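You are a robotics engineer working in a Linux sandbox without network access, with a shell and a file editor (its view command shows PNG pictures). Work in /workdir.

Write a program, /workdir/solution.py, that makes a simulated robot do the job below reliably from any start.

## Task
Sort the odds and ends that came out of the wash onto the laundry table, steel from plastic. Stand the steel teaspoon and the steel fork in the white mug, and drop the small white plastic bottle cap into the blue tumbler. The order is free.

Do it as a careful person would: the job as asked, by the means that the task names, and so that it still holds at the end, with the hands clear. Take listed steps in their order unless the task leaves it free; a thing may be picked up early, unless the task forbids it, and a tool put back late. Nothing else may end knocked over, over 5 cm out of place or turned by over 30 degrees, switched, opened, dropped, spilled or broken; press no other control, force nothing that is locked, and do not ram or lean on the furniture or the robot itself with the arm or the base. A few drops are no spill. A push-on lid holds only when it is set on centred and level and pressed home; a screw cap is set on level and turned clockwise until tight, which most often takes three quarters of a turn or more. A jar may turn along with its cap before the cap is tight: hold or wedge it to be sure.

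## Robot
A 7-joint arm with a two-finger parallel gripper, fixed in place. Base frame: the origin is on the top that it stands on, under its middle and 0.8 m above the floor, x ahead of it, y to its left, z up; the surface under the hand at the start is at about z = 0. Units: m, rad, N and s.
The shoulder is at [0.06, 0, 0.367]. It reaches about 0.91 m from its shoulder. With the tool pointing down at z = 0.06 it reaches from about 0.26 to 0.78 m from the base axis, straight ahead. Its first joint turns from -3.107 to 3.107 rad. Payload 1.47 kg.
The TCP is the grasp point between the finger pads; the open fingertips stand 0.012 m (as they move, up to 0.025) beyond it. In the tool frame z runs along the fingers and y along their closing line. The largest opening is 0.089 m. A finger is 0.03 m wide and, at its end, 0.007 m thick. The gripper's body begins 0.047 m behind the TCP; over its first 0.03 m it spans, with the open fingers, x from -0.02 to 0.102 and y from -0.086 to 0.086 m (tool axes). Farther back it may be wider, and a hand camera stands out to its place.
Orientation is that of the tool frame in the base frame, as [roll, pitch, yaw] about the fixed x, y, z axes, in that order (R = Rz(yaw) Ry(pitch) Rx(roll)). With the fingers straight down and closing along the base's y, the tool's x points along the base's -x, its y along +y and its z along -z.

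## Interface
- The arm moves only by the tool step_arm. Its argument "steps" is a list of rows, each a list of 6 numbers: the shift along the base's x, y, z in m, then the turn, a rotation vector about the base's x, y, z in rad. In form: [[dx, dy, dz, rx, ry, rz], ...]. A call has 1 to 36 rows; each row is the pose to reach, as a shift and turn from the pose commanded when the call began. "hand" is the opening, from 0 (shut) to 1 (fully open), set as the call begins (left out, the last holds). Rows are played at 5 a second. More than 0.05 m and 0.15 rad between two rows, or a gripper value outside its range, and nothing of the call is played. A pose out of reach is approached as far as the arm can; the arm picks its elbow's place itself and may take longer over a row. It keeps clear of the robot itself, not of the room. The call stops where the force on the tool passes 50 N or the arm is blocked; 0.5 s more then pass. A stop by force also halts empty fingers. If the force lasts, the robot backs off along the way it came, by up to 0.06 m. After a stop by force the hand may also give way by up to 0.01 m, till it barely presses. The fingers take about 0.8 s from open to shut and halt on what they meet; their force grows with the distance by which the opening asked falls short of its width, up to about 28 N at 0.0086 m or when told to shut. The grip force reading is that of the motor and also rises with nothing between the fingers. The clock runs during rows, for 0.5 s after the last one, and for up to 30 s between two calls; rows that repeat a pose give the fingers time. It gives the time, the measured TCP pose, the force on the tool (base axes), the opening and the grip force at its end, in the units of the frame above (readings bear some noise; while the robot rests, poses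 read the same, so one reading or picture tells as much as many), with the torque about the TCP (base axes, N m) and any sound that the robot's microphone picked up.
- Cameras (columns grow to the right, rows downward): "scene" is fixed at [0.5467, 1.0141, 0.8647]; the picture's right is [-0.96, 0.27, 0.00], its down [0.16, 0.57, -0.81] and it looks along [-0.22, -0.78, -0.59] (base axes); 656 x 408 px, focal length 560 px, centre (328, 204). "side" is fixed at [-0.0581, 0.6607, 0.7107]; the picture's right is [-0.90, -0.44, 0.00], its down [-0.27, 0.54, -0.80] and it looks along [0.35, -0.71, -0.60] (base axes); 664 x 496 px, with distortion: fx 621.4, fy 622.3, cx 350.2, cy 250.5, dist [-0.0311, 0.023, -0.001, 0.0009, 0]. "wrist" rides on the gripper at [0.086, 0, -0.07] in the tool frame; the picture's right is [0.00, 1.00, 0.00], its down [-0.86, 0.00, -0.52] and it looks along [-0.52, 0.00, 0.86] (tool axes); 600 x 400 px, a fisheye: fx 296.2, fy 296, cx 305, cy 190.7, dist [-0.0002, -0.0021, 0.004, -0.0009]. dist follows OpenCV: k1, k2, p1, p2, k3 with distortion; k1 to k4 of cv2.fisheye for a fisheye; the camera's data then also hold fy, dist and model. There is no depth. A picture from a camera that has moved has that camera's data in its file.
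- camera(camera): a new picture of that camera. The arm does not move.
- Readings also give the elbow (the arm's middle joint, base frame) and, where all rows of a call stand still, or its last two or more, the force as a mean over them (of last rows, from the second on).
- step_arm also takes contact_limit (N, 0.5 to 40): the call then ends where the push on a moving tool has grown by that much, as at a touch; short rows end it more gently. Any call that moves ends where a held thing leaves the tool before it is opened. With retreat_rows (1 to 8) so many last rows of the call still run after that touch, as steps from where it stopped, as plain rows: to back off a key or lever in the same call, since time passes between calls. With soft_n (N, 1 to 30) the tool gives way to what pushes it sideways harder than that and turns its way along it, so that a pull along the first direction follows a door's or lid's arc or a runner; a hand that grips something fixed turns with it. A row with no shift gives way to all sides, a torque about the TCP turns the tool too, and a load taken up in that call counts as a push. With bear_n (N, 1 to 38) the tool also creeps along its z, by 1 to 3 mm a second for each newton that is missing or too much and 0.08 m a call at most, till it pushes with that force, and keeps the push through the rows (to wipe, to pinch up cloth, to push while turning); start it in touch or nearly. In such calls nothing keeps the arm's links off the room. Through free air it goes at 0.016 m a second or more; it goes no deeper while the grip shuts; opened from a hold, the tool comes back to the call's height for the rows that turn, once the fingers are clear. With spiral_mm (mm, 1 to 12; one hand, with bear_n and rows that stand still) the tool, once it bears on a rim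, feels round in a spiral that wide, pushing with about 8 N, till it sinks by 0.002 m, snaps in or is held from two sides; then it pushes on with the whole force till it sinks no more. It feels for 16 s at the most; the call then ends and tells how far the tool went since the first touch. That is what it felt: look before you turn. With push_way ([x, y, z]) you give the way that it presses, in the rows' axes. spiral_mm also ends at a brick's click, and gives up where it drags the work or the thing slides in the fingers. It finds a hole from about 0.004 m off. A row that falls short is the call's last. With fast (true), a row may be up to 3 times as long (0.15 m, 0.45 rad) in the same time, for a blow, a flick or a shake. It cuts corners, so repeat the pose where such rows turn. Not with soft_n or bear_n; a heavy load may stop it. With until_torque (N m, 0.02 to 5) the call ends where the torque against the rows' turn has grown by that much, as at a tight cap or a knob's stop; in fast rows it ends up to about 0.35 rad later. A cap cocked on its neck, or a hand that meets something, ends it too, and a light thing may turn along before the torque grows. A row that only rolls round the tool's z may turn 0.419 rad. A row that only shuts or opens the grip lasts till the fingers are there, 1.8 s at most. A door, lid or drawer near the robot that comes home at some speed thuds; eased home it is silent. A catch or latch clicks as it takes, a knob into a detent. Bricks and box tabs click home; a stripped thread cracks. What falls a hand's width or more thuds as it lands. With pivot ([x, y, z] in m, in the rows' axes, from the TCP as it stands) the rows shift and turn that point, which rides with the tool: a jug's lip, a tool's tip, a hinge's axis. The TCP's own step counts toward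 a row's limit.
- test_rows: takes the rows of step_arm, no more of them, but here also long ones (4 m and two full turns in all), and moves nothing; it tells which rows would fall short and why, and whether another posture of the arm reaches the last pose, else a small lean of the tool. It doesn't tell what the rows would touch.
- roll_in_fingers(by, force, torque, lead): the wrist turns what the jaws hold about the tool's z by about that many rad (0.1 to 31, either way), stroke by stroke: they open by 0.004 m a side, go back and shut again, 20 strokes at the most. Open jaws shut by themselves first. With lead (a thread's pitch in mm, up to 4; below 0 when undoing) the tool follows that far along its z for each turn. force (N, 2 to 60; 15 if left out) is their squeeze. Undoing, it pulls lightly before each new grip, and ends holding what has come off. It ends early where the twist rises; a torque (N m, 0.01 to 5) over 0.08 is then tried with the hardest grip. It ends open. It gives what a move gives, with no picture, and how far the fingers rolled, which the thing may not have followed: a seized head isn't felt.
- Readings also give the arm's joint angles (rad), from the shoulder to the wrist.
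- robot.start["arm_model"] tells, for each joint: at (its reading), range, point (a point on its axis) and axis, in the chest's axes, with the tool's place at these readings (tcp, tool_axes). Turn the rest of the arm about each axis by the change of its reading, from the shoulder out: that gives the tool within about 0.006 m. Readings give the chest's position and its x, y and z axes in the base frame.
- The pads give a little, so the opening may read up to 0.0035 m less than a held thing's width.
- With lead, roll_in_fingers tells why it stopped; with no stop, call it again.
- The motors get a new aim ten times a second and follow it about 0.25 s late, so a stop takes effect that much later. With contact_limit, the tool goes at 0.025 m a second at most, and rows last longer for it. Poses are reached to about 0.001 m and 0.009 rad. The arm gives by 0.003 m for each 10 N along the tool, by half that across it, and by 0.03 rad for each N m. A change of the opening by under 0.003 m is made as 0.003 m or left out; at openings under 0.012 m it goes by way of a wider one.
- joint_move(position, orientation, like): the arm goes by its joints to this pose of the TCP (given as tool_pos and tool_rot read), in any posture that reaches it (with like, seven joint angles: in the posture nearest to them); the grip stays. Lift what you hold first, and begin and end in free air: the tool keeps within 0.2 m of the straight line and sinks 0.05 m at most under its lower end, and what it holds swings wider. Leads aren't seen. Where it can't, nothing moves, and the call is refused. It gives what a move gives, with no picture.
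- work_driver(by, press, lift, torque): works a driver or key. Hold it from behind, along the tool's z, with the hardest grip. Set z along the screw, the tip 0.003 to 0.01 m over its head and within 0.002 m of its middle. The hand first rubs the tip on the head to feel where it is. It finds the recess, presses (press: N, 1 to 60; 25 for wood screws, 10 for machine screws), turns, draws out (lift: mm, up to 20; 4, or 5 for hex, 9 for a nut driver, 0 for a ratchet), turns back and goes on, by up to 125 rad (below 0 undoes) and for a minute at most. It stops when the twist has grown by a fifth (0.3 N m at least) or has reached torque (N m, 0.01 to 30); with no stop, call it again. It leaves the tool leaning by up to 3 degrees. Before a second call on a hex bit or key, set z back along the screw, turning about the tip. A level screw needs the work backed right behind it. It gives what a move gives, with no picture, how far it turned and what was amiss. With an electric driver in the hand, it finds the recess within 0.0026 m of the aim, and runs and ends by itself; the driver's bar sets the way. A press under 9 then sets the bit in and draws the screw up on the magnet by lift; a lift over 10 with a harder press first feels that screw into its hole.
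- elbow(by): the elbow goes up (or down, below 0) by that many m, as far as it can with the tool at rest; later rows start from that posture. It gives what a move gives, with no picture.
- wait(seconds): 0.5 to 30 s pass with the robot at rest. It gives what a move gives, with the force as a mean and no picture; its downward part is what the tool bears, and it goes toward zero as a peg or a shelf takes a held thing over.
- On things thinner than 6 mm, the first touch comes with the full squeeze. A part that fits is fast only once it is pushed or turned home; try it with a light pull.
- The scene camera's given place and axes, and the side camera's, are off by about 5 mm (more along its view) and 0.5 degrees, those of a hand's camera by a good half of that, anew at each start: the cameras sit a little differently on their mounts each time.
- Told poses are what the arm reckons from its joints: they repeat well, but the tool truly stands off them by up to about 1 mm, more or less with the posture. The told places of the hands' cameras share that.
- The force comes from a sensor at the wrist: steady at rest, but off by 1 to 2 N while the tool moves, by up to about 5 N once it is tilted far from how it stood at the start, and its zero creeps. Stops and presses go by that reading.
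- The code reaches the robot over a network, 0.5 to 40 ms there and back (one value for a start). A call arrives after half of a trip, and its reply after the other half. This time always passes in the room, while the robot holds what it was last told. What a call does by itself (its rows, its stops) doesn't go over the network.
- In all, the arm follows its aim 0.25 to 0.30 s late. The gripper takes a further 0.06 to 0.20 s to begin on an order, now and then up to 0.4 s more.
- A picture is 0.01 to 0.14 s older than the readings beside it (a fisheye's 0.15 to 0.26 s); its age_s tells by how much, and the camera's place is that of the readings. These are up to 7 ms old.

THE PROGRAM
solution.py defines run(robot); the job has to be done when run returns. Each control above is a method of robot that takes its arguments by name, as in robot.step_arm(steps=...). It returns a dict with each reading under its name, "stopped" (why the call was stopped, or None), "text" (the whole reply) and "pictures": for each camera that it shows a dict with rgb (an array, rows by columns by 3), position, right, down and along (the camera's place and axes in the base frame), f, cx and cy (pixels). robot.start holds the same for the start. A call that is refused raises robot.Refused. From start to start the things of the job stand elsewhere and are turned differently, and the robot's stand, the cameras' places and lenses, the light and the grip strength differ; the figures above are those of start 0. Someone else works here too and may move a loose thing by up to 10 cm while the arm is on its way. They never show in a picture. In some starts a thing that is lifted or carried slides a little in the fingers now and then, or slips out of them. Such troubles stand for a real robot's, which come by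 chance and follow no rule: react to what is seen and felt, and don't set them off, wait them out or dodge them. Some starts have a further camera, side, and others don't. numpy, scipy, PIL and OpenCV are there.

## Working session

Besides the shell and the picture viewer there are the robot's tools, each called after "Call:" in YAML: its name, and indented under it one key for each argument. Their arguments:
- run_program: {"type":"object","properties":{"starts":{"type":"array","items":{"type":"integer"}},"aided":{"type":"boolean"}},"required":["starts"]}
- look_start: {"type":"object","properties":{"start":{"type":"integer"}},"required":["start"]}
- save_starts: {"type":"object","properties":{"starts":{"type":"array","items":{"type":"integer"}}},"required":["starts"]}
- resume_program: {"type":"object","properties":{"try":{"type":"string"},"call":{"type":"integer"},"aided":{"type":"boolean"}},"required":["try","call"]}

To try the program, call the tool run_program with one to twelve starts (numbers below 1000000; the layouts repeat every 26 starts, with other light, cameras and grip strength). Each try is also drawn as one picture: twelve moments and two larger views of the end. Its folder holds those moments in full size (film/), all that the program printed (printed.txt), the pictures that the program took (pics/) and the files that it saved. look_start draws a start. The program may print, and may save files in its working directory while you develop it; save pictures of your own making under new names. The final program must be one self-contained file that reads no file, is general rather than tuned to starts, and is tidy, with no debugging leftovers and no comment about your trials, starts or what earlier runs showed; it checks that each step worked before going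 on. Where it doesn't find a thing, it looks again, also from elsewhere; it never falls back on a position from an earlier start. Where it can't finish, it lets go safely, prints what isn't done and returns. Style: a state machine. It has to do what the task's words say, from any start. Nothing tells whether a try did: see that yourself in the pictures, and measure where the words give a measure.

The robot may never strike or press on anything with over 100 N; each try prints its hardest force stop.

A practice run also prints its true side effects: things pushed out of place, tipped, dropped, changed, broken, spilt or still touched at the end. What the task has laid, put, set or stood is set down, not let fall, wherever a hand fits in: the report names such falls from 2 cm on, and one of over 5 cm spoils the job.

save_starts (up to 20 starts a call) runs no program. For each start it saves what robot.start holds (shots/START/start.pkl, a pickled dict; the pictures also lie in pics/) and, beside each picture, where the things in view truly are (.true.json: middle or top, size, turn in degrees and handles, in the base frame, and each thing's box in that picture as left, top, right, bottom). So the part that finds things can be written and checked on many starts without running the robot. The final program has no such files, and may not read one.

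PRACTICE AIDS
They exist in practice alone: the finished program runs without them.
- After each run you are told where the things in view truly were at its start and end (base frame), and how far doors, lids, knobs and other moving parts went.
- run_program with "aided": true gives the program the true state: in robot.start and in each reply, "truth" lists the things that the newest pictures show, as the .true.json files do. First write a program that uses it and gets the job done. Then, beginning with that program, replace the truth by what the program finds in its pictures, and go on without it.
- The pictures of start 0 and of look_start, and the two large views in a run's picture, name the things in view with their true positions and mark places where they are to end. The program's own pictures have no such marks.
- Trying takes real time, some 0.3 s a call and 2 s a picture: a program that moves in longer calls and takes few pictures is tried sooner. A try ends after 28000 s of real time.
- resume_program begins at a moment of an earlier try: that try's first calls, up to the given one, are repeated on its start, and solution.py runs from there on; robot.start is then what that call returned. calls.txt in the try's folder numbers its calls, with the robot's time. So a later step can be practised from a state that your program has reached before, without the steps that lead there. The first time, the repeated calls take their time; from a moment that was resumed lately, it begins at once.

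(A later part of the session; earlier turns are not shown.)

```bash
cd /workdir; ls; wc -l src/*.py
```

```text
build.py
carve.py
cp.py
dev.py
devlog.py
e1.py
ed.py
edge.py
idle.py
lib.py
offs.sh
old
ov.py
p1.py
pics
probe.py
probe2.py
probe3.py
probe4.py
runs
seat.sh
sh.sh
shots
solution.py
src
start0
t1.py
t10.py
t11.py
t12.py
t13.py
t14.py
t15.py
t16.py
t17.py
t17.txt
t17s.sh
t18.py
t19.py
t2.py
t20.py
t21.py
t22.py
t23.py
t24.py
t25.py
t26.py
t27.py
t28.py
t29.py
t3.py
t30.py
t31.py
t32.py
t33.py
t34.py
t35.py
t36.py
t37.py
t38.py
t39.py
t4.py
t40.py
t41.py
t5.py
t6.py
t7.py
t8.py
t9.py
tab.py
wall.py
walls.pkl
    37 src/0_head.py
   137 src/a_arm.py
   256 src/b_room.py
   174 src/c_things.py
   512 src/d_vision.py
   110 src/dd_eyes.py
   332 src/e_plans.py
    90 src/f_body.py
   486 src/g_job.py
  2134 total
```

```bash
cd /workdir; cat src/e_plans.py
```

```text
# ---------------------------------------------------------------- ways to look, take and put
# A line is a row of tool poses that leads from free air to the work.

WRIST_CAMERA = np.array([0.086, 0.0, -0.07])     # its place in the tool's frame
WRIST_AIM = np.array([-0.37, 0.0, 0.93])         # a line of sight that passes well clear of the fingers
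ACROSS = np.array([0.0, 1.0, 0.0])               # the jaws' closing line in the tool's frame
FINGER_HALF_WIDTH = 0.015
HOVER = 0.015                                    # the last stretch of a line is upright and this long


@dataclass
class Hold:
    """A thing in the hand: how it lies once the jaws have shut on it, the line that leads there, and its width."""
    thing: object
    line: list
    width: float
    onward: list = ()         # the poses that seat or shift it, then three up to free air; without them, back along line
    seated: np.ndarray = field(default_factory=lambda: np.eye(4))      # how the tool turns against it in those

    @property
    def course(self):
        return [*self.line, *self.onward]

    @property
    def grasp(self):
        """The tool's pose that would put it back as it lay."""
        return self.line[-1] @ self.seated

    def in_tool(self, points):
        return apply(np.linalg.inv(self.grasp), points)

    @property
    def spine(self):
        """The thing's upper and lower end, as it is to stand, in the tool's frame; the jaws have centred it."""
        if isinstance(self.thing, Utensil):
            ends = self.thing.spot([0, self.thing.length])
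        else:
            ends = np.array(self.thing.axis_ends(np.array(self.thing.at), self.thing.lying)[::-1])
        return self.in_tool(ends) * (1, 0, 1)

    @property
    def balls(self):
        top, bottom = self.spine
        if isinstance(self.thing, Utensil):
            line = np.linspace(top, bottom + 0.004 * unit(top - bottom), 12)
            head = np.vstack([line[-3:] + y * ACROSS for y in (-0.008, 0.008)])
            return np.c_[np.vstack([line, head]), np.full(18, 0.004)]
        rings = self.in_tool(self.thing.points())
        rings[:, 1] -= rings[:, 1].mean()
        return np.c_[rings[::2], np.full(len(rings) // 2, 0.001)]

    @property
    def sag(self):
        """How far the lower end swings, in the tool's frame, if the thing gives a little in the fingers."""
        return -0.09 * np.linalg.norm(np.subtract(*self.spine)) * self.grasp[2, :3]

    @property
    def sagging_balls(self):
        top, bottom = self.spine
        return np.vstack([self.balls, np.c_[np.linspace(top, bottom + 1.6 * self.sag, 6), np.full(6, 0.006)]])

    @property
    def cover(self):
        """Balls that hide all of it from a camera."""
        return np.c_[np.linspace(*self.spine, 12), np.full(12, self.width / 2 + 0.004)]

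    @property
    def shank(self):
        """Points on the part of a utensil that enters the mug: as it was taken, and as it may have sagged."""
        top, bottom = self.spine
        share = np.linspace(0, 0.1, 15)[:, None] / self.thing.length
        half = np.where(share < 0.3, 0.012, 0.004)
        points = np.array([bottom + (top - bottom) * share + side * half * ACROSS for side in (-1, -0.5, 0, 0.5, 1)])
        return np.array([points, points + self.sag * (1 - share)]).reshape(2, -1, 3)

    def pose_for(self, bottom_at, way, lean=0.0):
        """The tool's pose that has the thing's lower end at this place and leans it along way, off the wrist."""
        top, bottom = self.spine
        up, ahead = unit(top - bottom), heading(way)
        side = np.cross(UP, ahead) * np.sign(np.cross(up, UP)[1])
        R = tool_axes(UP * np.cos(lean) + ahead * np.sin(lean), side) @ tool_axes(up, ACROSS).T
        return pose(bottom_at - R @ bottom, R)

    def shifted(self, by):
        thing = replace(self.thing, at=tuple(self.thing.at + by[:2]))
        line, onward = ([shifted(T, by) for T in poses] for poses in (self.line, self.onward))
        return replace(self, thing=thing, line=line, onward=onward)

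    def laid_as(self, new):
        """The tool's pose that has the thing lying as new does."""
        R = turn(UP, new.yaw - self.thing.yaw if isinstance(new, Utensil) else 0.0)
        return pose(new.middle - R @ self.thing.middle, R) @ self.grasp

    def set_down_at(self, T):
        """The thing as it lies, or stands, when the tool lets go of it at this pose."""
        top, bottom = apply(T, self.spine)
        moved = replace(self.thing, at=tuple((top + bottom)[:2] / 2), error=0.01, sightings=())
        if isinstance(moved, Utensil):
            return replace(moved, yaw=np.arctan2(*(bottom - top)[1::-1]))
        return replace(moved, lying=None)


def approach(T, opening, way=UP, load=None):
    """The line that comes down along way from the travel height to the pose T."""
    rise = max(0.02, TRAVEL_HEIGHT + 0.004 - HOVER - lowest(T, opening, load))
    return [shifted(T, HOVER * UP + way / way[2] * rise * share) for share in (1, 0.7, 0.4, 0.2, 0)] + [T]


def pinch_pose(point, way, pitch, flip, opening):
    """The fingertips round this point on the table, pointing along way by pitch. flip: the camera is behind."""
    ahead = heading(way)
    R = tool_axes(ahead * np.sin(pitch) - UP * np.cos(pitch), heading(way + np.pi / 2) * (1 if flip else -1))
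    corner = -FINGER_HALF_WIDTH * np.sign(R[2, 0]) if abs(pitch) > 0.05 else 0.0
    return pose(np.array([point[0], point[1], 0.0]) - R @ (corner, 0, finger_reach(opening)), R)


def holds_at(T, thing, width, opening, cost, room, name):
    """The holds, with their costs, that come to the pose T by a way along which the thing can also be lifted."""
    ways = [UP] if T[2, 2] < -0.98 else [UP, -T[:3, 2]]
    if stand_gap(thing.points() + 0.08 * UP).min() < 0.012:
        ways.append(UP + unit(T[:3, 3] * (1, 1, 0)))
    for extra, way in enumerate(ways):
        line = approach(T, opening, way)
        swept = thing.points() + np.array([p[:3, 3] - T[:3, 3] for p in line])[:, None]
        gaps = room.gap(swept, (name,)).min(1)
        if gaps.min() >= min(gaps[-1], 0.006) - 0.001:
            yield Hold(thing, line, width), cost + 0.1 * extra


def utensil_holds(room, name, utensil, spots, skews, pitches):
    """Pinches across a utensil. With a skew the jaws turn it on the table as they shut."""
    before = room.gap(utensil.points(), (name,)).min()
    for from_end, skew in product(spots, np.radians(skews)):
        turned = utensil.turned(skew, from_end)
        halfway = utensil.turned(skew / 2, from_end)
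        if room.gap(np.vstack([turned.points(), halfway.points()]), (name,)).min() < min(before, 0.004):
            continue
        for degrees, flip in product(pitches, (False, True)):
            if degrees and abs(np.tan(skew)) > 0.5 * abs(np.tan(np.radians(degrees))):
                continue          # the raised edge of a finger would wedge over the handle
            T = pinch_pose(utensil.spot(from_end), turned.yaw, np.radians(degrees), flip, PINCH_OPENING)
            if degrees == 0:
                T = shifted(T, 0.006 * heading(turned.yaw))
            cost = (12 * abs(from_end - spots[0]) + (2.5 + 0.07 * abs(degrees)) * abs(skew)
                    + np.interp(degrees, (-50, 0, 50), (2.5, 0, 1.2)))
            yield from holds_at(T, turned, utensil.handle[1], PINCH_OPENING, cost, room, name)


def handle_holds(room, name, utensil):
    """Holds near the handle's end, from which the utensil can be stood in the mug."""
    spots = np.r_[0.012, np.arange(0.006, utensil.length - 0.095, 0.011)]
    return utensil_holds(room, name, utensil, spots, (0,), (-10, 0, 10, 20, 30, 40))


def seated_holds(room, name, utensil):
    """Upright pinches near the handle's end that are then made deeper.

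    On the table the pads catch only the handle's thin edges. So the hand rolls back onto the fingers' rear corner:
    the front corner raises the utensil, and the table pushes the end that sticks out behind in between the pads."""
    behind, span = min(0.022, utensil.length - 0.116), 2 * FINGER_HALF_WIDTH

    def back_about(from_end, angle):
        point, R = utensil.spot(from_end) * (1, 1, 0), turn(heading(utensil.yaw - np.pi / 2), angle)
        return pose(point - R @ point, R)

    for hold, cost in utensil_holds(room, name, utensil, (behind + FINGER_HALF_WIDTH - 0.006,), (0,), (0,)):
        for roll in np.radians((38, 30)):
            T, turned = hold.line[-1], roll - np.arcsin(np.sin(roll) * span / (span + behind))
            rolled = [shifted(back_about(behind, roll * share) @ T, 0.001 * UP) for share in (1 / 3, 2 / 3, 1)]
            seated = replace(hold, seated=np.linalg.inv(T) @ back_about(behind + span, turned) @ T)
            way_out = approach(rolled[-1], hold.width, (hold.line[0] - hold.line[-2])[:3, 3], seated.balls)[-2::-2]
            yield replace(seated, onward=rolled + way_out), cost - 2 * roll


def shifting_holds(room, name, utensil):
    """Holds anywhere on the handle, good for laying the utensil where there is more room."""
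    spots = np.arange(utensil.handle[0] - 0.026, 0.005, -0.014)
    return utensil_holds(room, name, utensil, spots, (0, 15, -15, 30, -30, 45, -45), range(-45, 46, 15))


def shifts(room, name, hold, places):
    """This hold with onward poses that skim the utensil over the table to each of the places, with their costs."""
    old, T = hold.thing, hold.line[-1]
    for new, cost in places:
        angle = (new.yaw - old.yaw + np.pi) % (2 * np.pi) - np.pi
        end = hold.laid_as(new)
        across = np.array([pose(T[:3, 3] + (end - T)[:3, 3] * share + 0.011 * UP, turn(UP, angle * share) @ T[:3, :3])
                           for share in np.linspace(0, 1, 10)])
        swept = apply(across, hold.in_tool(old.points()))
        gaps = np.minimum(room.gap(swept, (name,)), room.wood_gap(swept)).min(1)
        if (gaps >= np.minimum(gaps[0] + 0.002 * np.arange(10), 0.01) - 0.001).all():
            yield replace(hold, onward=[*across, end, *approach(end, PINCH_OPENING)[-2::-2]]), cost


def cap_holds(room, name, cap):
    ways = np.radians(range(0, 360, 15)) if cap.lying is None else cap.lying + np.radians([0, 180, 10, -10, 170, 190])
    for way, degrees in product(ways, (0, 12, 24, 36, 48, 60, -12, -24, -36)):
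        pitch = np.radians(degrees)
        T = pinch_pose(cap.at, way, pitch, False, 2 * cap.rim)
        T = shifted(T, 0.003 * UP + heading(way) * np.clip(-0.04 * pitch, -0.009, 0.009))
        yield from holds_at(T, cap, 2 * cap.rim, CAP_OPENING, 0.012 * abs(degrees), room, name)


def lying_holds(room, name, tumbler):
    """Holds across a lying tumbler, near its mouth, with the fingers pointing toward its foot."""
    foot, mouth = tumbler.axis_ends(np.array(tumbler.at), tumbler.lying)
    for degrees, flip, from_mouth in product((0, 15, 30, 45), (False, True), (0.032, 0.045)):
        R = pinch_pose((0, 0), tumbler.lying + np.pi, np.radians(degrees), flip, MAX_OPENING)[:3, :3]
        T = pose(mouth + unit(foot - mouth) * from_mouth - R @ (0, 0, 0.005), R)
        if np.linalg.norm(T[:3, 3] - 0.047 * R[:, 2] - (mouth + tumbler.rim * UP)) > 0.012:
            width = 2 * np.interp(from_mouth - FINGER_HALF_WIDTH, (0, tumbler.height), (tumbler.rim, tumbler.foot))
            yield from holds_at(T, tumbler, width, MAX_OPENING, 0.015 * (45 - degrees), room, name)


def drags(room, name):
    """Lines that set the shut fingertips on a flat thing, draw it toward more room and rise again."""
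    thing = room.things[name]
    if isinstance(thing, Utensil):
        spots = thing.spot(np.linspace(0.012, thing.length - 0.015, 6)) + 0.002 * UP
    else:
        spots = [thing.grip_spot + thing.points()[:, 2].max() * UP]
    for spot in spots:
        shifts = 0.06 * heading(np.arange(12) * np.pi / 6)
        swept = thing.points() + shifts[:, None, None] * np.linspace(0, 1, 5)[:, None, None]
        gaps = room.gap(swept, (name,)).min(-1)
        free = (gaps.min(1) > np.minimum(gaps[:, 0], 0.006) - 0.001) & room.on_table(swept[:, -1]).all(1)
        gains = room.gap(spot + shifts + 0.08 * UP, (name,)) - room.gap(spot + 0.08 * UP, (name,))
        best = [i for i in np.argsort(-gains) if free[i] and gains[i] > 0.015][:4]
        for way, degrees, side in product(np.radians(np.arange(0, 360, 20)), range(0, 61, 15), range(4)):
            R = pinch_pose(spot, way, np.radians(degrees), False, 0.0)[:3, :3] @ turn(UP, side * np.pi / 2)
            edge = -np.sign(R[2, :2].round(2)) * (FINGER_HALF_WIDTH, 0.007)
            T = pose(spot - R @ np.r_[edge, finger_reach(0.0)], R)
            if stand_gap(apply(T, BODY_BALLS[:, :3])).min() > 0.02:
                for i in best:
                    line = approach(T, 0.0, -R[:, 2]) + [shifted(T, shifts[i] / 2)]
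                    line += approach(shifted(T, shifts[i]), 0.0, UP - 0.3 * R[:, 2])[::-1]
                    yield line, 0.01 * degrees - 20 * gains[i]


def into_mug(hold, room):
    """Lines, with their costs, that lower the held utensil into the mug, leaning as it will rest there.

    They keep off the mug's side and off what stands in it, and leave the handles apart. The tip enters on the wrist's
    side, since a utensil that gives in the fingers swings away from there."""
    mug, load, shank = room.things["mug"], hold.balls, hold.shank
    floor, depth = np.r_[mug.at, MUG_FLOOR], mug.height - MUG_FLOOR
    ring = heading(np.arange(12) * np.pi / 6)
    spots = np.vstack([np.zeros(3), 0.011 * ring[::2], 0.021 * ring])
    shares = np.linspace(0, 1, 9)
    harm = np.interp(shares * depth, (0.01, 0.035), (0.1, 1))      # a touch close over the floor does little
    for way, degrees in product(np.radians(np.arange(0, 360, 15)), (28, 20, 10)):
        lean, ahead = np.radians(degrees), heading(way)
        T = hold.pose_for(floor, way, lean)
        ways_up = depth * (UP + np.outer((0, 0.5), ahead) * np.tan(lean))
        steps = spots[:, None, None] + ways_up[:, None] * shares[:, None]
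        P = apply(T, shank) + steps[:, :, :, None, None]
        gaps = [post_gap(P, mug.at, mug.rim, mug.height, mug.rim - 0.004)]
        gaps += [other.gap(P) for other in room.in_mug]
        risks = [np.interp(gap.min(-1), (-0.002, 0.003, 0.01), (3, 1, 0)) * harm[:, None] for gap in gaps]
        costs = sum(risk.max(2) @ (1, 0.3) for risk in risks)
        costs += 15 * np.linalg.norm(steps[:, :, -1] * (1, 1, 0) + 0.021 * ahead, axis=-1)
        costs += sum(0.6 * (unit((other.top - other.foot)[:2]) @ ahead[:2] > 0.93) for other in room.in_mug)
        spot, up = np.unravel_index(costs.argmin(), costs.shape)
        T, up = shifted(T, spots[spot]), ways_up[up]
        above = approach(shifted(T, up), hold.width, UP, load)[0]
        yield [above] + [shifted(T, up * share) for share in (1, 0.6, 0.2, 0)], costs.min() + 0.015 * (28 - degrees)


def over_tumbler(hold, room):
    """Lines that bring the held cap down to the tumbler's mouth."""
    tumbler, middle, load = room.things["tumbler"], hold.spine.mean(0), hold.balls
    for way, degrees in product(np.radians(np.arange(0, 360, 20)), (0, 15, 30, 45, -15)):
        R = pinch_pose((0, 0), way, np.radians(degrees), False, hold.width)[:3, :3]
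        T = pose(np.r_[tumbler.at, 0] - R @ middle, R)
        T = shifted(T, UP * (tumbler.height + 0.005 - lowest(T, CAP_OPENING, load)))
        yield approach(T, hold.width, UP, load)[::5], 0.012 * abs(degrees)


def upright_on_table(room, name, hold):
    """Lines that set the held tumbler on its foot, close to where its lower half lay."""
    load, tumbler = hold.balls, hold.thing
    middle = np.r_[tumbler.at - heading(tumbler.lying)[:2] * tumbler.height / 4, 0]
    ring = heading(tumbler.lying + np.arange(6) * np.pi / 3)
    for shift in np.vstack([np.zeros(3), 0.01 * ring, 0.03 * ring]):
        if room.on_table(middle + shift, tumbler.rim):
            for way in np.radians(np.arange(0, 360, 20)):
                yield approach(hold.pose_for(middle + shift, way), hold.width, UP, load), 70 * np.linalg.norm(shift)


def free_places(room, name, old):
    """The thing as it could lie on bare table, where the hand has room to take it again; each with its cost."""
    places, turns = [], np.radians(np.arange(-120, 121, 30)) if isinstance(old, Utensil) else (0.0,)
    for at, angle in product(search_places(room, old.at, 0.3, 0.03), turns):
        new = old.moved(np.r_[at, 0.002], angle)
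        points = new.points()
        border = room.wood_gap(points).min()
        if border > 0.025 and room.gap(np.vstack([points, points + 0.08 * UP]), (name,)).min() > 0.02:
            space = room.gap(new.grip_spot + np.outer((0.08, 0.12, 0.33), UP), (name,)).min()
            places.append((new, 30 * max(0, 0.13 - space) + 20 * max(0, 0.26 - np.linalg.norm(at - (0.06, 0)))
                           + 10 * max(0, 0.08 - border) + 3 * np.linalg.norm(new.middle - old.middle)
                           + 0.2 * abs(angle)))
    return sorted(places, key=lambda place: place[1])[:300]


def onto_free_place(room, name, hold):
    """Lines that lay the held thing on such a place."""
    load = hold.balls
    for new, cost in free_places(room, name, hold.thing):
        yield approach(hold.laid_as(new), hold.width, UP, load), cost


def viewpoints(room, points, distance, slants, load=None, skip=(), unlike=None):
    """Tool poses, as lines of one, from which the hand's camera has these points in plain sight.

    unlike: a view whose way up they should not share."""
    target = points.mean(0)
    for slant, way in product(np.radians(slants), np.radians(np.arange(0, 360, 30))):
        sight = -UP * np.cos(slant) - heading(way) * np.sin(slant)
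        eye = target - distance * sight
        rays = points + (eye - points) * np.linspace(0.12, 0.9, 14)[:, None, None]
        hidden = (room.gap(rays, ("in mug", *skip)).min(0) < 0.004).mean()
        if (slant == 0 and way != 0) or hidden > 0.5:
            continue
        for roll, aside in product(np.radians(np.arange(0, 360, 30)), (0,) if load is None else (-0.4, 0.4)):
            aim = unit(WRIST_AIM + aside * ACROSS)
            R = (tool_axes(sight, unit(np.cross(sight, heading(roll))))
                 @ tool_axes(aim, unit(np.cross(aim, (1, 0, 0)))).T)
            T = pose(eye - R @ WRIST_CAMERA, R)
            if lowest(T, PINCH_OPENING, load) > TRAVEL_HEIGHT:
                yield [T], (1.5 * slant + 0.4 * (1 + R[2, 2]) + 4 * hidden
                            + 10 * max(0, 0.2 - np.linalg.norm(T[:2, 3] - (0.06, 0)))
                            + (0 if unlike is None else 1 + R[:, 1] @ unlike.axes[0]))
```

```bash
cd /workdir; cat src/g_job.py
```

```text
# ---------------------------------------------------------------- the job

class State(Enum):
    START = auto()        # make out the table and get an overview
    CHOOSE = auto()       # pick the next thing to work on
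    SEARCH = auto()       # look for whatever has no known place
    AIM = auto()          # look into the mug or tumbler that the thing is meant for
    INSPECT = auto()      # look at the thing from close by
    APPROACH = auto()     # bring the hand over it
    DRAG = auto()         # pull it with the fingertips out of a place too tight for a grasp
    GRASP = auto()        # go down, shut the jaws and lift
    SHIFT = auto()        # skim a utensil over the table to where there is room to seat it
    SEAT = auto()         # work its handle deeper in between the pads, and lift
    CARRY = auto()        # bring it over its vessel
    DELIVER = auto()      # put it in there
    VERIFY = auto()       # see that it is in
    SET_DOWN = auto()     # stand it up, or lay it where it can be taken better
    RECOVER = auto()      # come back to free air after a setback
    LET_GO = auto()       # lower it where it is and let go
    REVIEW = auto()       # take the hand away and look over the whole table


MAX_TRIES = 12            # for each thing
SLIP_SHARE = 0.25         # how much of a try a slip uses up, since it is no fault of the plan
MAX_MISHAPS = 7           # within one try
MAX_SHIFTS = 4            # for each utensil; after these it is carried in a plain pinch
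MAX_STEPS = 900
MAX_FALL = {"cap": 0.008, "fork": 0.024, "teaspoon": 0.035}      # how far short of its line's end each may be let go
# Places to search, as (u, distance from the wall), with the slants from which to look.
SEARCH_PLACES = ((0.27, 0.36, (0, 15)), (0.12, 0.13, (0, 15, 30)), (0.45, 0.15, (0, 15, 30)), (0.13, 0.3, (45,)),
                 (0.18, 0.45, (35, 50)), (0.52, 0.35, (0, 15)), (0.0, 0.15, (30, 45)))


class Job:
    """The state machine. Each state is the method of its name, and gives the next state."""

    def __init__(self, robot):
        self.body = Body(robot)
        self.start_pictures = robot.start["pictures"]
        self.room = self.eyes = self.planner = None
        self.name = None              # the thing in work
        self.hold = None              # how it is, or is about to be, held
        self.holding = False
        self.shifting = False         # whether it has to be set down again first
        self.unchecked = False        # whether it has left the hand and may be in its vessel
        self.line = None              # the poses that lead into its vessel
        self.way_out = []             # the poses that lead from the work back to free air
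        self.last_places = {}         # where each thing was when it was last seen or felt
        self.misses = []              # the poses at which the jaws got no hold
        self.lifted, self.placed = set(), set()
        self.tries, self.shifts, self.mishaps = Counter(), Counter(), 0

    def run(self):
        state = State.START
        for step in range(MAX_STEPS + 1):
            if step == MAX_STEPS or self.mishaps > MAX_MISHAPS:
                break
            try:
                state = getattr(self, state.name.lower())()
            except Setback as setback:
                print(f"{self.name or 'table'}, {state.name.lower()}: {setback}")
                self.mishaps += 1
                state = State.RECOVER
            if state is None:
                break
        if self.holding:
            with suppress(Setback):
                self.let_go()
        for name, vessel in GOALS.items():
            print(f"The {name} is in the {vessel}." if name in self.placed
                  else f"Not done: the {name} was not seen to be in the {vessel}.")

    # ---- looking

    @property
    def load(self):
        return self.hold.balls if self.holding else None

    @property
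    def off_table(self):
        """The things that are not to be looked for on the table."""
        return self.placed | {self.name} if self.holding else self.placed

    def look(self, camera="wrist"):
        picture = self.body.picture(camera)
        return self.eyes.prepare(View(picture, self.body.balls(self.hold.cover if self.holding else None)))

    def watch(self, points, distance, slants, skip=(), unlike=None):
        """Brings the hand's camera before these points and looks. Gives the names of what it sees."""
        points = np.atleast_2d(points)
        for extra in (0, 0.06, -0.04, 0.12):
            if self.reach(viewpoints(self.room, points, distance + extra, slants, self.load, skip, unlike)):
                return self.eyes.observe(self.look(), self.off_table)
        return set()

    def close_look(self, name, distance, unlike=None):
        """Looks at a thing from close by, from elsewhere if need be, so that its place is known well."""
        for slants in ((0, 10, 20, 35, 50) if unlike is None else (10, 20), (15, 30, 45), (0, 20, 40)):
            thing = self.room.things.get(name)
            if thing is None:
                break
            self.last_places[name] = thing.middle
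            points = thing.points()[:12] if isinstance(thing, Utensil) else (thing.points()[::4] + thing.middle) / 2
            if name not in self.watch(points, distance, slants, (name,), unlike):
                unlike = self.eyes.views[-1]
            elif np.linalg.norm(self.room.things[name].middle - thing.middle) < 0.025:
                return
        self.room.things.pop(name, None)
        raise Setback(f"the {name} is not where it was")

    def look_inside(self, unlike=None):
        """Looks into the vessel of the thing in work, and notes what is in it. Whether that thing is."""
        room, goal = self.room, GOALS[self.name]
        self.close_look(goal, 0.29, unlike)
        view, vessel = self.eyes.views[-1], room.things[goal]
        inside = [name for name in GOALS if GOALS[name] == goal and name in self.placed]
        on_table = self.name in room.things and room.things[self.name].sightings and room.things[self.name].score > 0.82
        if self.name in self.lifted and not self.holding and not on_table:
            inside.append(self.name)
        if goal == "mug":
            inside = find_standing(view, vessel, inside)
            room.standing.update(inside)
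        elif vessel.lying is not None or floor_contrast(view, vessel) < 0.8:
            inside = []
        for name in inside:
            room.things.pop(name, None)
            self.placed.add(name)
        return self.name in inside

    def vessel_is_there(self):
        """False if any camera shows that the vessel of the thing in work has been moved."""
        return all(self.eyes.still_there(self.look(camera), GOALS[self.name]) for camera in self.start_pictures)

    # ---- moving

    def options(self, candidates, opening, load, skip=(), near=None):
        """The candidates, each a line or a hold with its cost, that the arm can run; each with postures and cost."""
        candidates = list(candidates)
        lines = [plan.course if isinstance(plan, Hold) else plan for plan, _ in candidates]
        costs, near = [cost for _, cost in candidates], self.body.q if near is None else near
        for i, postures, cost in self.planner.options(lines, costs, near, opening, load, skip):
            yield candidates[i][0], postures, cost

    def travel(self, posture, carefully=False):
        """Goes through free air to this posture, if there is a way. carefully: only low and over the open table."""
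        landing = partial(self.room.landing_gap, skip=(GOALS.get(self.name),)) if carefully else None
        load = self.hold.sagging_balls if self.holding else None
        route = self.planner.route(self.body.q, posture, self.body.width, load, landing, 16 if carefully else 60)
        if route is None:
            return False
        for waypoint in route:
            self.body.swing(waypoint, 0.5 if self.holding else 1.2)
            self.check_grip()
        return True

    def reach(self, candidates, opening=None, skip=()):
        """Goes to the beginning of the best of these lines, and gives it; None if there is none."""
        best = list(islice(self.options(candidates, opening or self.body.width, self.load, skip), 4))
        for carefully in (True, False) if self.holding else (False,):
            for line, postures, cost in best:
                if (not carefully or cost < best[0][2] + 0.4) and self.travel(postures[0], carefully):
                    return line
        return None

    @property
    def squeeze(self):
        """The opening to ask for: shut on steel, a little under its width on thin plastic."""
        return 0.0 if isinstance(self.hold.thing, Utensil) else self.hold.width - 0.006

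    @property
    def opening(self):
        """The opening with which the fingers go round the thing in work."""
        return {"cap": CAP_OPENING, "tumbler": MAX_OPENING}.get(self.name, PINCH_OPENING)

    @property
    def jaws_empty(self):
        return self.body.width < self.squeeze + 0.001

    def check_grip(self):
        if self.holding:
            if self.jaws_empty:
                raise Setback("it slipped out of the fingers")
            self.last_places[self.name] = apply(self.body.tool, self.hold.spine.mean(0)) * (1, 1, 0)

    def descend(self, line, slow, beyond):
        """Runs the line till it touches, slowly at its end and beyond. Gives how far it stayed above the end."""
        self.way_out = line[-2::-1]
        end, way = line[-1], unit(line[-1][:3, 3] - line[-2][:3, 3])
        if not self.body.slide(line[:-1] + [shifted(end, -way * slow)], contact_limit=3.5):
            self.body.slide([shifted(end, way * beyond)], step=0.0015, contact_limit=2.5)
        self.check_grip()
        return self.body.tool[2, 3] - end[2, 3]

    def rise(self):
        """Back along the line to free air."""
        ahead, self.way_out = [T for T in self.way_out if T[2, 3] > self.body.tool[2, 3] + 0.001], []
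        if ahead:
            self.body.move(ahead)

    def release(self):
        self.body.grip(self.opening)
        self.holding = False
        self.body.call("wait", seconds=0.5)
        self.rise()

    # ---- the states

    def start(self):
        views = [View(picture, self.body.balls()) for picture in self.start_pictures.values()]
        for _ in range(3):
            angle, distance, votes = find_wall(views)
            if votes > 8:
                break
            self.body.swing(self.body.q - np.eye(7)[6] * np.copysign(2.0, self.body.q[6]))
            views.append(View(self.body.picture("wrist"), self.body.balls()))
        else:
            raise Setback("the table cannot be made out")
        self.room = Room(angle, distance)
        self.eyes, self.planner = Eyes(self.room), Planner(self.body.arm, self.room)
        self.room.tray = find_tray([self.eyes.prepare(view) for view in views], self.room)
        for view in sorted(views, key=lambda view: not view.fisheye):
            self.eyes.observe(view)
        for u in (0.28, 0.2):
            self.watch(self.room.to_base(u, self.room.wall - 0.22), 0.36, (0, 15), unlike=self.eyes.views[-1])
        return State.CHOOSE

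    def choose(self):
        todo = [name for name in GOALS if name not in self.placed and self.tries[name] < MAX_TRIES]
        if not todo:
            return State.REVIEW
        self.name = min(todo, key=lambda name: self.tries[name] // 4)
        self.planner.whim = 0.25 * min(4, max(0, self.tries[self.name] - 1))
        self.tries[self.name] += 1
        self.mishaps, self.unchecked = 0, False
        return State.SEARCH

    def search(self):
        things, room = self.room.things, self.room

        def missing():
            return [name for name in SHAPES if name not in self.off_table
                    and (name == self.name or self.tries[name] < MAX_TRIES)
                    and (name not in things or not things[name].sightings)]

        hints = [things[name].middle if name in things else self.last_places.get(name) for name in missing()]
        places = [(hint, (0, 15, 30, 45)) for hint in hints if hint is not None]
        places += [(room.to_base(u, room.wall - from_wall), slants) for u, from_wall, slants in SEARCH_PLACES]
        for place, slants in places:
            if not missing():
                break
            self.watch(place, 0.33, slants, SHAPES.keys() - VESSELS)
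            for camera in self.start_pictures:
                if camera != "wrist" and any(name not in things for name in missing()):
                    self.eyes.observe(self.look(camera), self.off_table)
        if GOALS[self.name] in things and (self.holding or self.name in things):
            return State.AIM
        self.tries[self.name] += 3
        if GOALS[self.name] in things and self.name in self.lifted:
            return State.VERIFY
        raise Setback(f"the {self.name if GOALS[self.name] in things else GOALS[self.name]} is nowhere to be seen")

    def aim(self):
        if self.look_inside():
            return State.CHOOSE
        vessel = GOALS[self.name]
        if self.room.things[vessel].lying is None:
            return State.CARRY if self.holding else State.INSPECT
        if self.holding:
            return State.SET_DOWN
        self.name = vessel
        return State.APPROACH

    def inspect(self):
        self.close_look(self.name, 0.25)
        return State.APPROACH

    def takes(self, candidates, count):
        """The best of these holds that the arm can run. One that is like a hold that has missed costs more."""
        def like(T, other):
            return np.linalg.norm((T - other)[:3, 3]) < 0.03 and np.linalg.norm((T - other)[:3, :3]) < 0.4

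        candidates = ((hold, cost + 1.5 * sum(like(hold.line[-1], miss) for miss in self.misses))
                      for hold, cost in candidates)
        return islice(self.options(candidates, self.opening, None, (self.name,)), count)

    def varied_takes(self, candidates):
        """Like takes, for six holds at most, each with another tilt of the hand."""
        tilts = []
        for hold, postures, cost in self.takes(candidates, 60):
            if len(tilts) < 6 and not any(np.allclose(hold.line[-1][:3, :3], tilt) for tilt in tilts):
                tilts.append(hold.line[-1][:3, :3])
                yield hold, postures, cost

    def holds_for_mug(self, candidates):
        """Those of these holds from which the utensil can be stood in the mug, best first."""
        plans, skip = [], (self.name, "in mug")
        for hold, postures, cost in self.varied_takes(candidates):
            ways_in = self.options(into_mug(hold, self.room), self.opening, hold.balls, skip, postures[-1])
            plans += [(cost + more, hold, postures) for _, _, more in islice(ways_in, 1)]
        return [(hold, postures, False) for _, hold, postures in sorted(plans, key=lambda plan: plan[0])]

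    def holds_for_shift(self, utensil):
        """Holds that skim the utensil to a place where it can be seated, best first."""
        room, name = self.room, self.name
        seatings = ((hold, cost + more) for new, cost in free_places(room, name, utensil)
                    for hold, more in seated_holds(room, name, new))
        places = {}
        for hold, _, cost in self.takes(seatings, 100):
            places.setdefault((hold.thing.at, hold.thing.yaw), (hold.thing, cost))
        candidates = ((shift, cost + more) for hold, _, cost in self.varied_takes(shifting_holds(room, name, utensil))
                      for shift, more in shifts(room, name, hold, places.values()))
        return [(hold, postures, True) for hold, postures, _ in self.takes(candidates, 3)]

    def holds(self):
        """The ways to take the thing in work, best first, with their postures and whether they only shift it."""
        room, name, thing = self.room, self.name, self.room.things[self.name]
        if isinstance(thing, Utensil):
            yield from self.holds_for_mug(seated_holds(room, name, thing))
            if self.shifts[name] < MAX_SHIFTS:
                yield from self.holds_for_shift(thing)
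            yield from self.holds_for_mug(handle_holds(room, name, thing))
        others = {"cap": cap_holds, "tumbler": lying_holds}.get(name, shifting_holds)
        for hold, postures, _ in self.takes(others(room, name, thing), 4):
            yield hold, postures, name != "cap"

    def approach(self):
        if not all(name in self.room.things for name in (self.name, GOALS.get(self.name, self.name))):
            raise Setback("its vessel is not where it was")
        self.body.grip(self.opening)
        for self.hold, postures, self.shifting in self.holds():
            if self.travel(postures[0]):
                break
        else:
            return State.DRAG
        old = self.room.things[self.name]
        self.eyes.observe(self.look(), self.placed)
        new = self.room.things.get(self.name)
        if new is None or has_moved(old, new):
            raise Setback("it has been moved")
        self.hold = self.hold.shifted(new.middle - old.middle)
        if self.planner.hand_gap(np.array(self.hold.course), self.opening, None, (self.name,)).min() < -0.003:
            raise Setback("the way to it is not clear")
        return State.GRASP

    def drag(self):
        thing, free_push = self.room.things[self.name], self.body.push
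        self.body.grip(0.0)
        line = None if thing.is_vessel else self.reach(drags(self.room, self.name), skip=(self.name,))
        if not line:
            raise Setback("the hand has no way to it")
        middle = len(line) // 2
        if self.descend(line[:middle], 0.007, 0.0) > 0.008:
            raise Setback("something is in the way")
        self.body.bear_down(free_push)
        shift = line[middle + 1][:3, 3] - line[middle - 1][:3, 3]
        self.room.things[self.name] = replace(thing, at=tuple(thing.at + shift[:2]), error=0.03, sightings=())
        if not self.body.slide([shifted(self.body.tool, shift)], step=0.004, bear_n=4, push_way=[0, 0, -1]):
            self.way_out = line[middle + 2:]
        self.rise()
        return State.CHOOSE

    def grasp(self):
        line, free_push, flat = self.hold.line, self.body.push, isinstance(self.hold.thing, Utensil)
        thing = self.room.things[self.name] = replace(self.room.things[self.name], error=0.01, sightings=())
        found_again = any(np.linalg.norm((line[-1] - miss)[:3, 3]) < 0.03 for miss in self.misses)
        self.misses.append(line[-1])
        if self.descend(line, 0.007, -0.001 if flat else 0.0) > 0.012:
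            raise Setback("something is in the way")
        if flat:
            self.body.bear_down(free_push)
            if not (found_again or lies_there(self.look(), self.room, thing)):
                raise Setback("it has been moved")
        self.body.grip(self.squeeze)
        if self.jaws_empty or self.body.width > self.hold.width + 0.004:
            raise Setback(f"the jaws shut to {self.body.width:.4f} m, not to {self.hold.width:.4f} m")
        self.misses.pop()
        self.lifted.add(self.name)
        self.holding = True
        del self.room.things[self.name]
        if self.hold.onward:
            self.hold = replace(self.hold, onward=self.hold.shifted((self.body.tool - line[-1])[:3, 3]).onward)
            return State.SHIFT if self.shifting else State.SEAT
        self.rise()
        self.check_grip()
        return State.SET_DOWN if self.shifting else State.CARRY

    def shift(self):
        *across, end = self.hold.onward[:-3]
        way_back, self.way_out = self.way_out, self.hold.onward[-3:]
        self.shifts[self.name] += 1
        stopped = self.body.slide(across, contact_limit=6)
        self.check_grip()
        if stopped or np.linalg.norm((self.body.tool - across[-1])[:3, 3]) > 0.006:
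            self.way_out = way_back
            raise Setback(f"it could not be shifted: {stopped or 'out of reach'}")
        self.body.slide([shifted(end, -0.003 * UP)], step=0.002, contact_limit=2.5)
        self.room.things[self.name] = self.hold.set_down_at(self.body.tool)
        self.release()
        self.tries[self.name] -= 1
        return State.CHOOSE

    def seat(self):
        self.way_out = self.hold.onward[-3:]
        self.body.move(self.hold.onward, step=0.01, within=0.008)
        self.way_out = []
        self.check_grip()
        return State.CARRY

    def carry(self):
        vessel = GOALS[self.name]
        if vessel not in self.room.things or not self.room.things[vessel].sightings:
            return State.SEARCH
        lines = over_tumbler(self.hold, self.room) if self.name == "cap" else into_mug(self.hold, self.room)
        self.line = self.reach(lines, self.opening, ("in " + vessel,))
        if not self.line:
            raise Setback(f"the hand has no way to the {vessel}")
        return State.DELIVER if self.vessel_is_there() else State.SEARCH

    def deliver(self):
        self.check_grip()
        if self.name != "cap":
            top, bottom = apply(self.line[-1], self.hold.spine) - self.room.things["mug"].grip_spot
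            self.room.standing[self.name] = Standing(bottom, top)
        if self.descend(self.line, 0.015, 0.0 if self.name == "cap" else 0.006) > MAX_FALL[self.name]:
            self.shifting = True
            raise Setback(f"it got stuck on its way into the {GOALS[self.name]}")
        if not self.vessel_is_there():
            raise Setback(f"the {GOALS[self.name]} has been moved")
        self.unchecked = True
        self.release()
        return State.VERIFY

    def verify(self):
        self.unchecked = False
        if self.look_inside() or (self.name not in self.room.things and self.look_inside(self.eyes.views[-1])):
            return State.CHOOSE
        self.room.standing.pop(self.name, None)
        raise Setback(f"it is not to be seen in the {GOALS[self.name]}")

    def set_down(self):
        lines = (upright_on_table if self.name == "tumbler" else onto_free_place)(self.room, self.name, self.hold)
        line = self.reach(lines, self.opening)
        if not line:
            raise Setback("there is no free place for it")
        if self.descend(line, 0.015, 0.008) > (0.02 if isinstance(self.hold.thing, Round) else 0.045):
            raise Setback("something is in the way")
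        self.room.things[self.name] = self.hold.set_down_at(self.body.tool)
        self.release()
        return State.CHOOSE

    def recover(self):
        if self.room is None:
            return None
        if self.holding and self.jaws_empty:
            self.holding, self.unchecked = False, True
            self.tries[self.name] -= 1 - SLIP_SHARE
        elif self.way_out and not self.holding:
            self.body.grip(self.opening)
        self.rise()
        if self.holding:
            self.room.standing.pop(self.name, None)
            if self.mishaps > 4:
                return State.LET_GO
            return State.SET_DOWN if self.shifting or self.mishaps > 2 else State.CARRY
        vessel = self.room.things.get(GOALS.get(self.name))
        if self.unchecked and vessel and np.linalg.norm(self.body.tool[:2, 3] - vessel.at) < 0.15:
            return State.VERIFY
        return State.CHOOSE

    def let_go(self):
        T = self.body.tool
        self.descend([T, shifted(T, -UP * lowest(T, self.opening, self.load))], 0.015, 0.004)
        self.release()
        return State.CHOOSE

    def review(self):
        self.watch(self.room.to_base(0.26, self.room.wall - 0.25), 0.42, (0, 15, 30))
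        strays = self.eyes.observe(self.look()) & self.placed
        for name in strays:
            self.placed.remove(name)
            self.room.standing.pop(name, None)
        return State.CHOOSE if any(self.tries[name] < MAX_TRIES for name in strays) else None


def run(robot):
    Job(robot).run()
```

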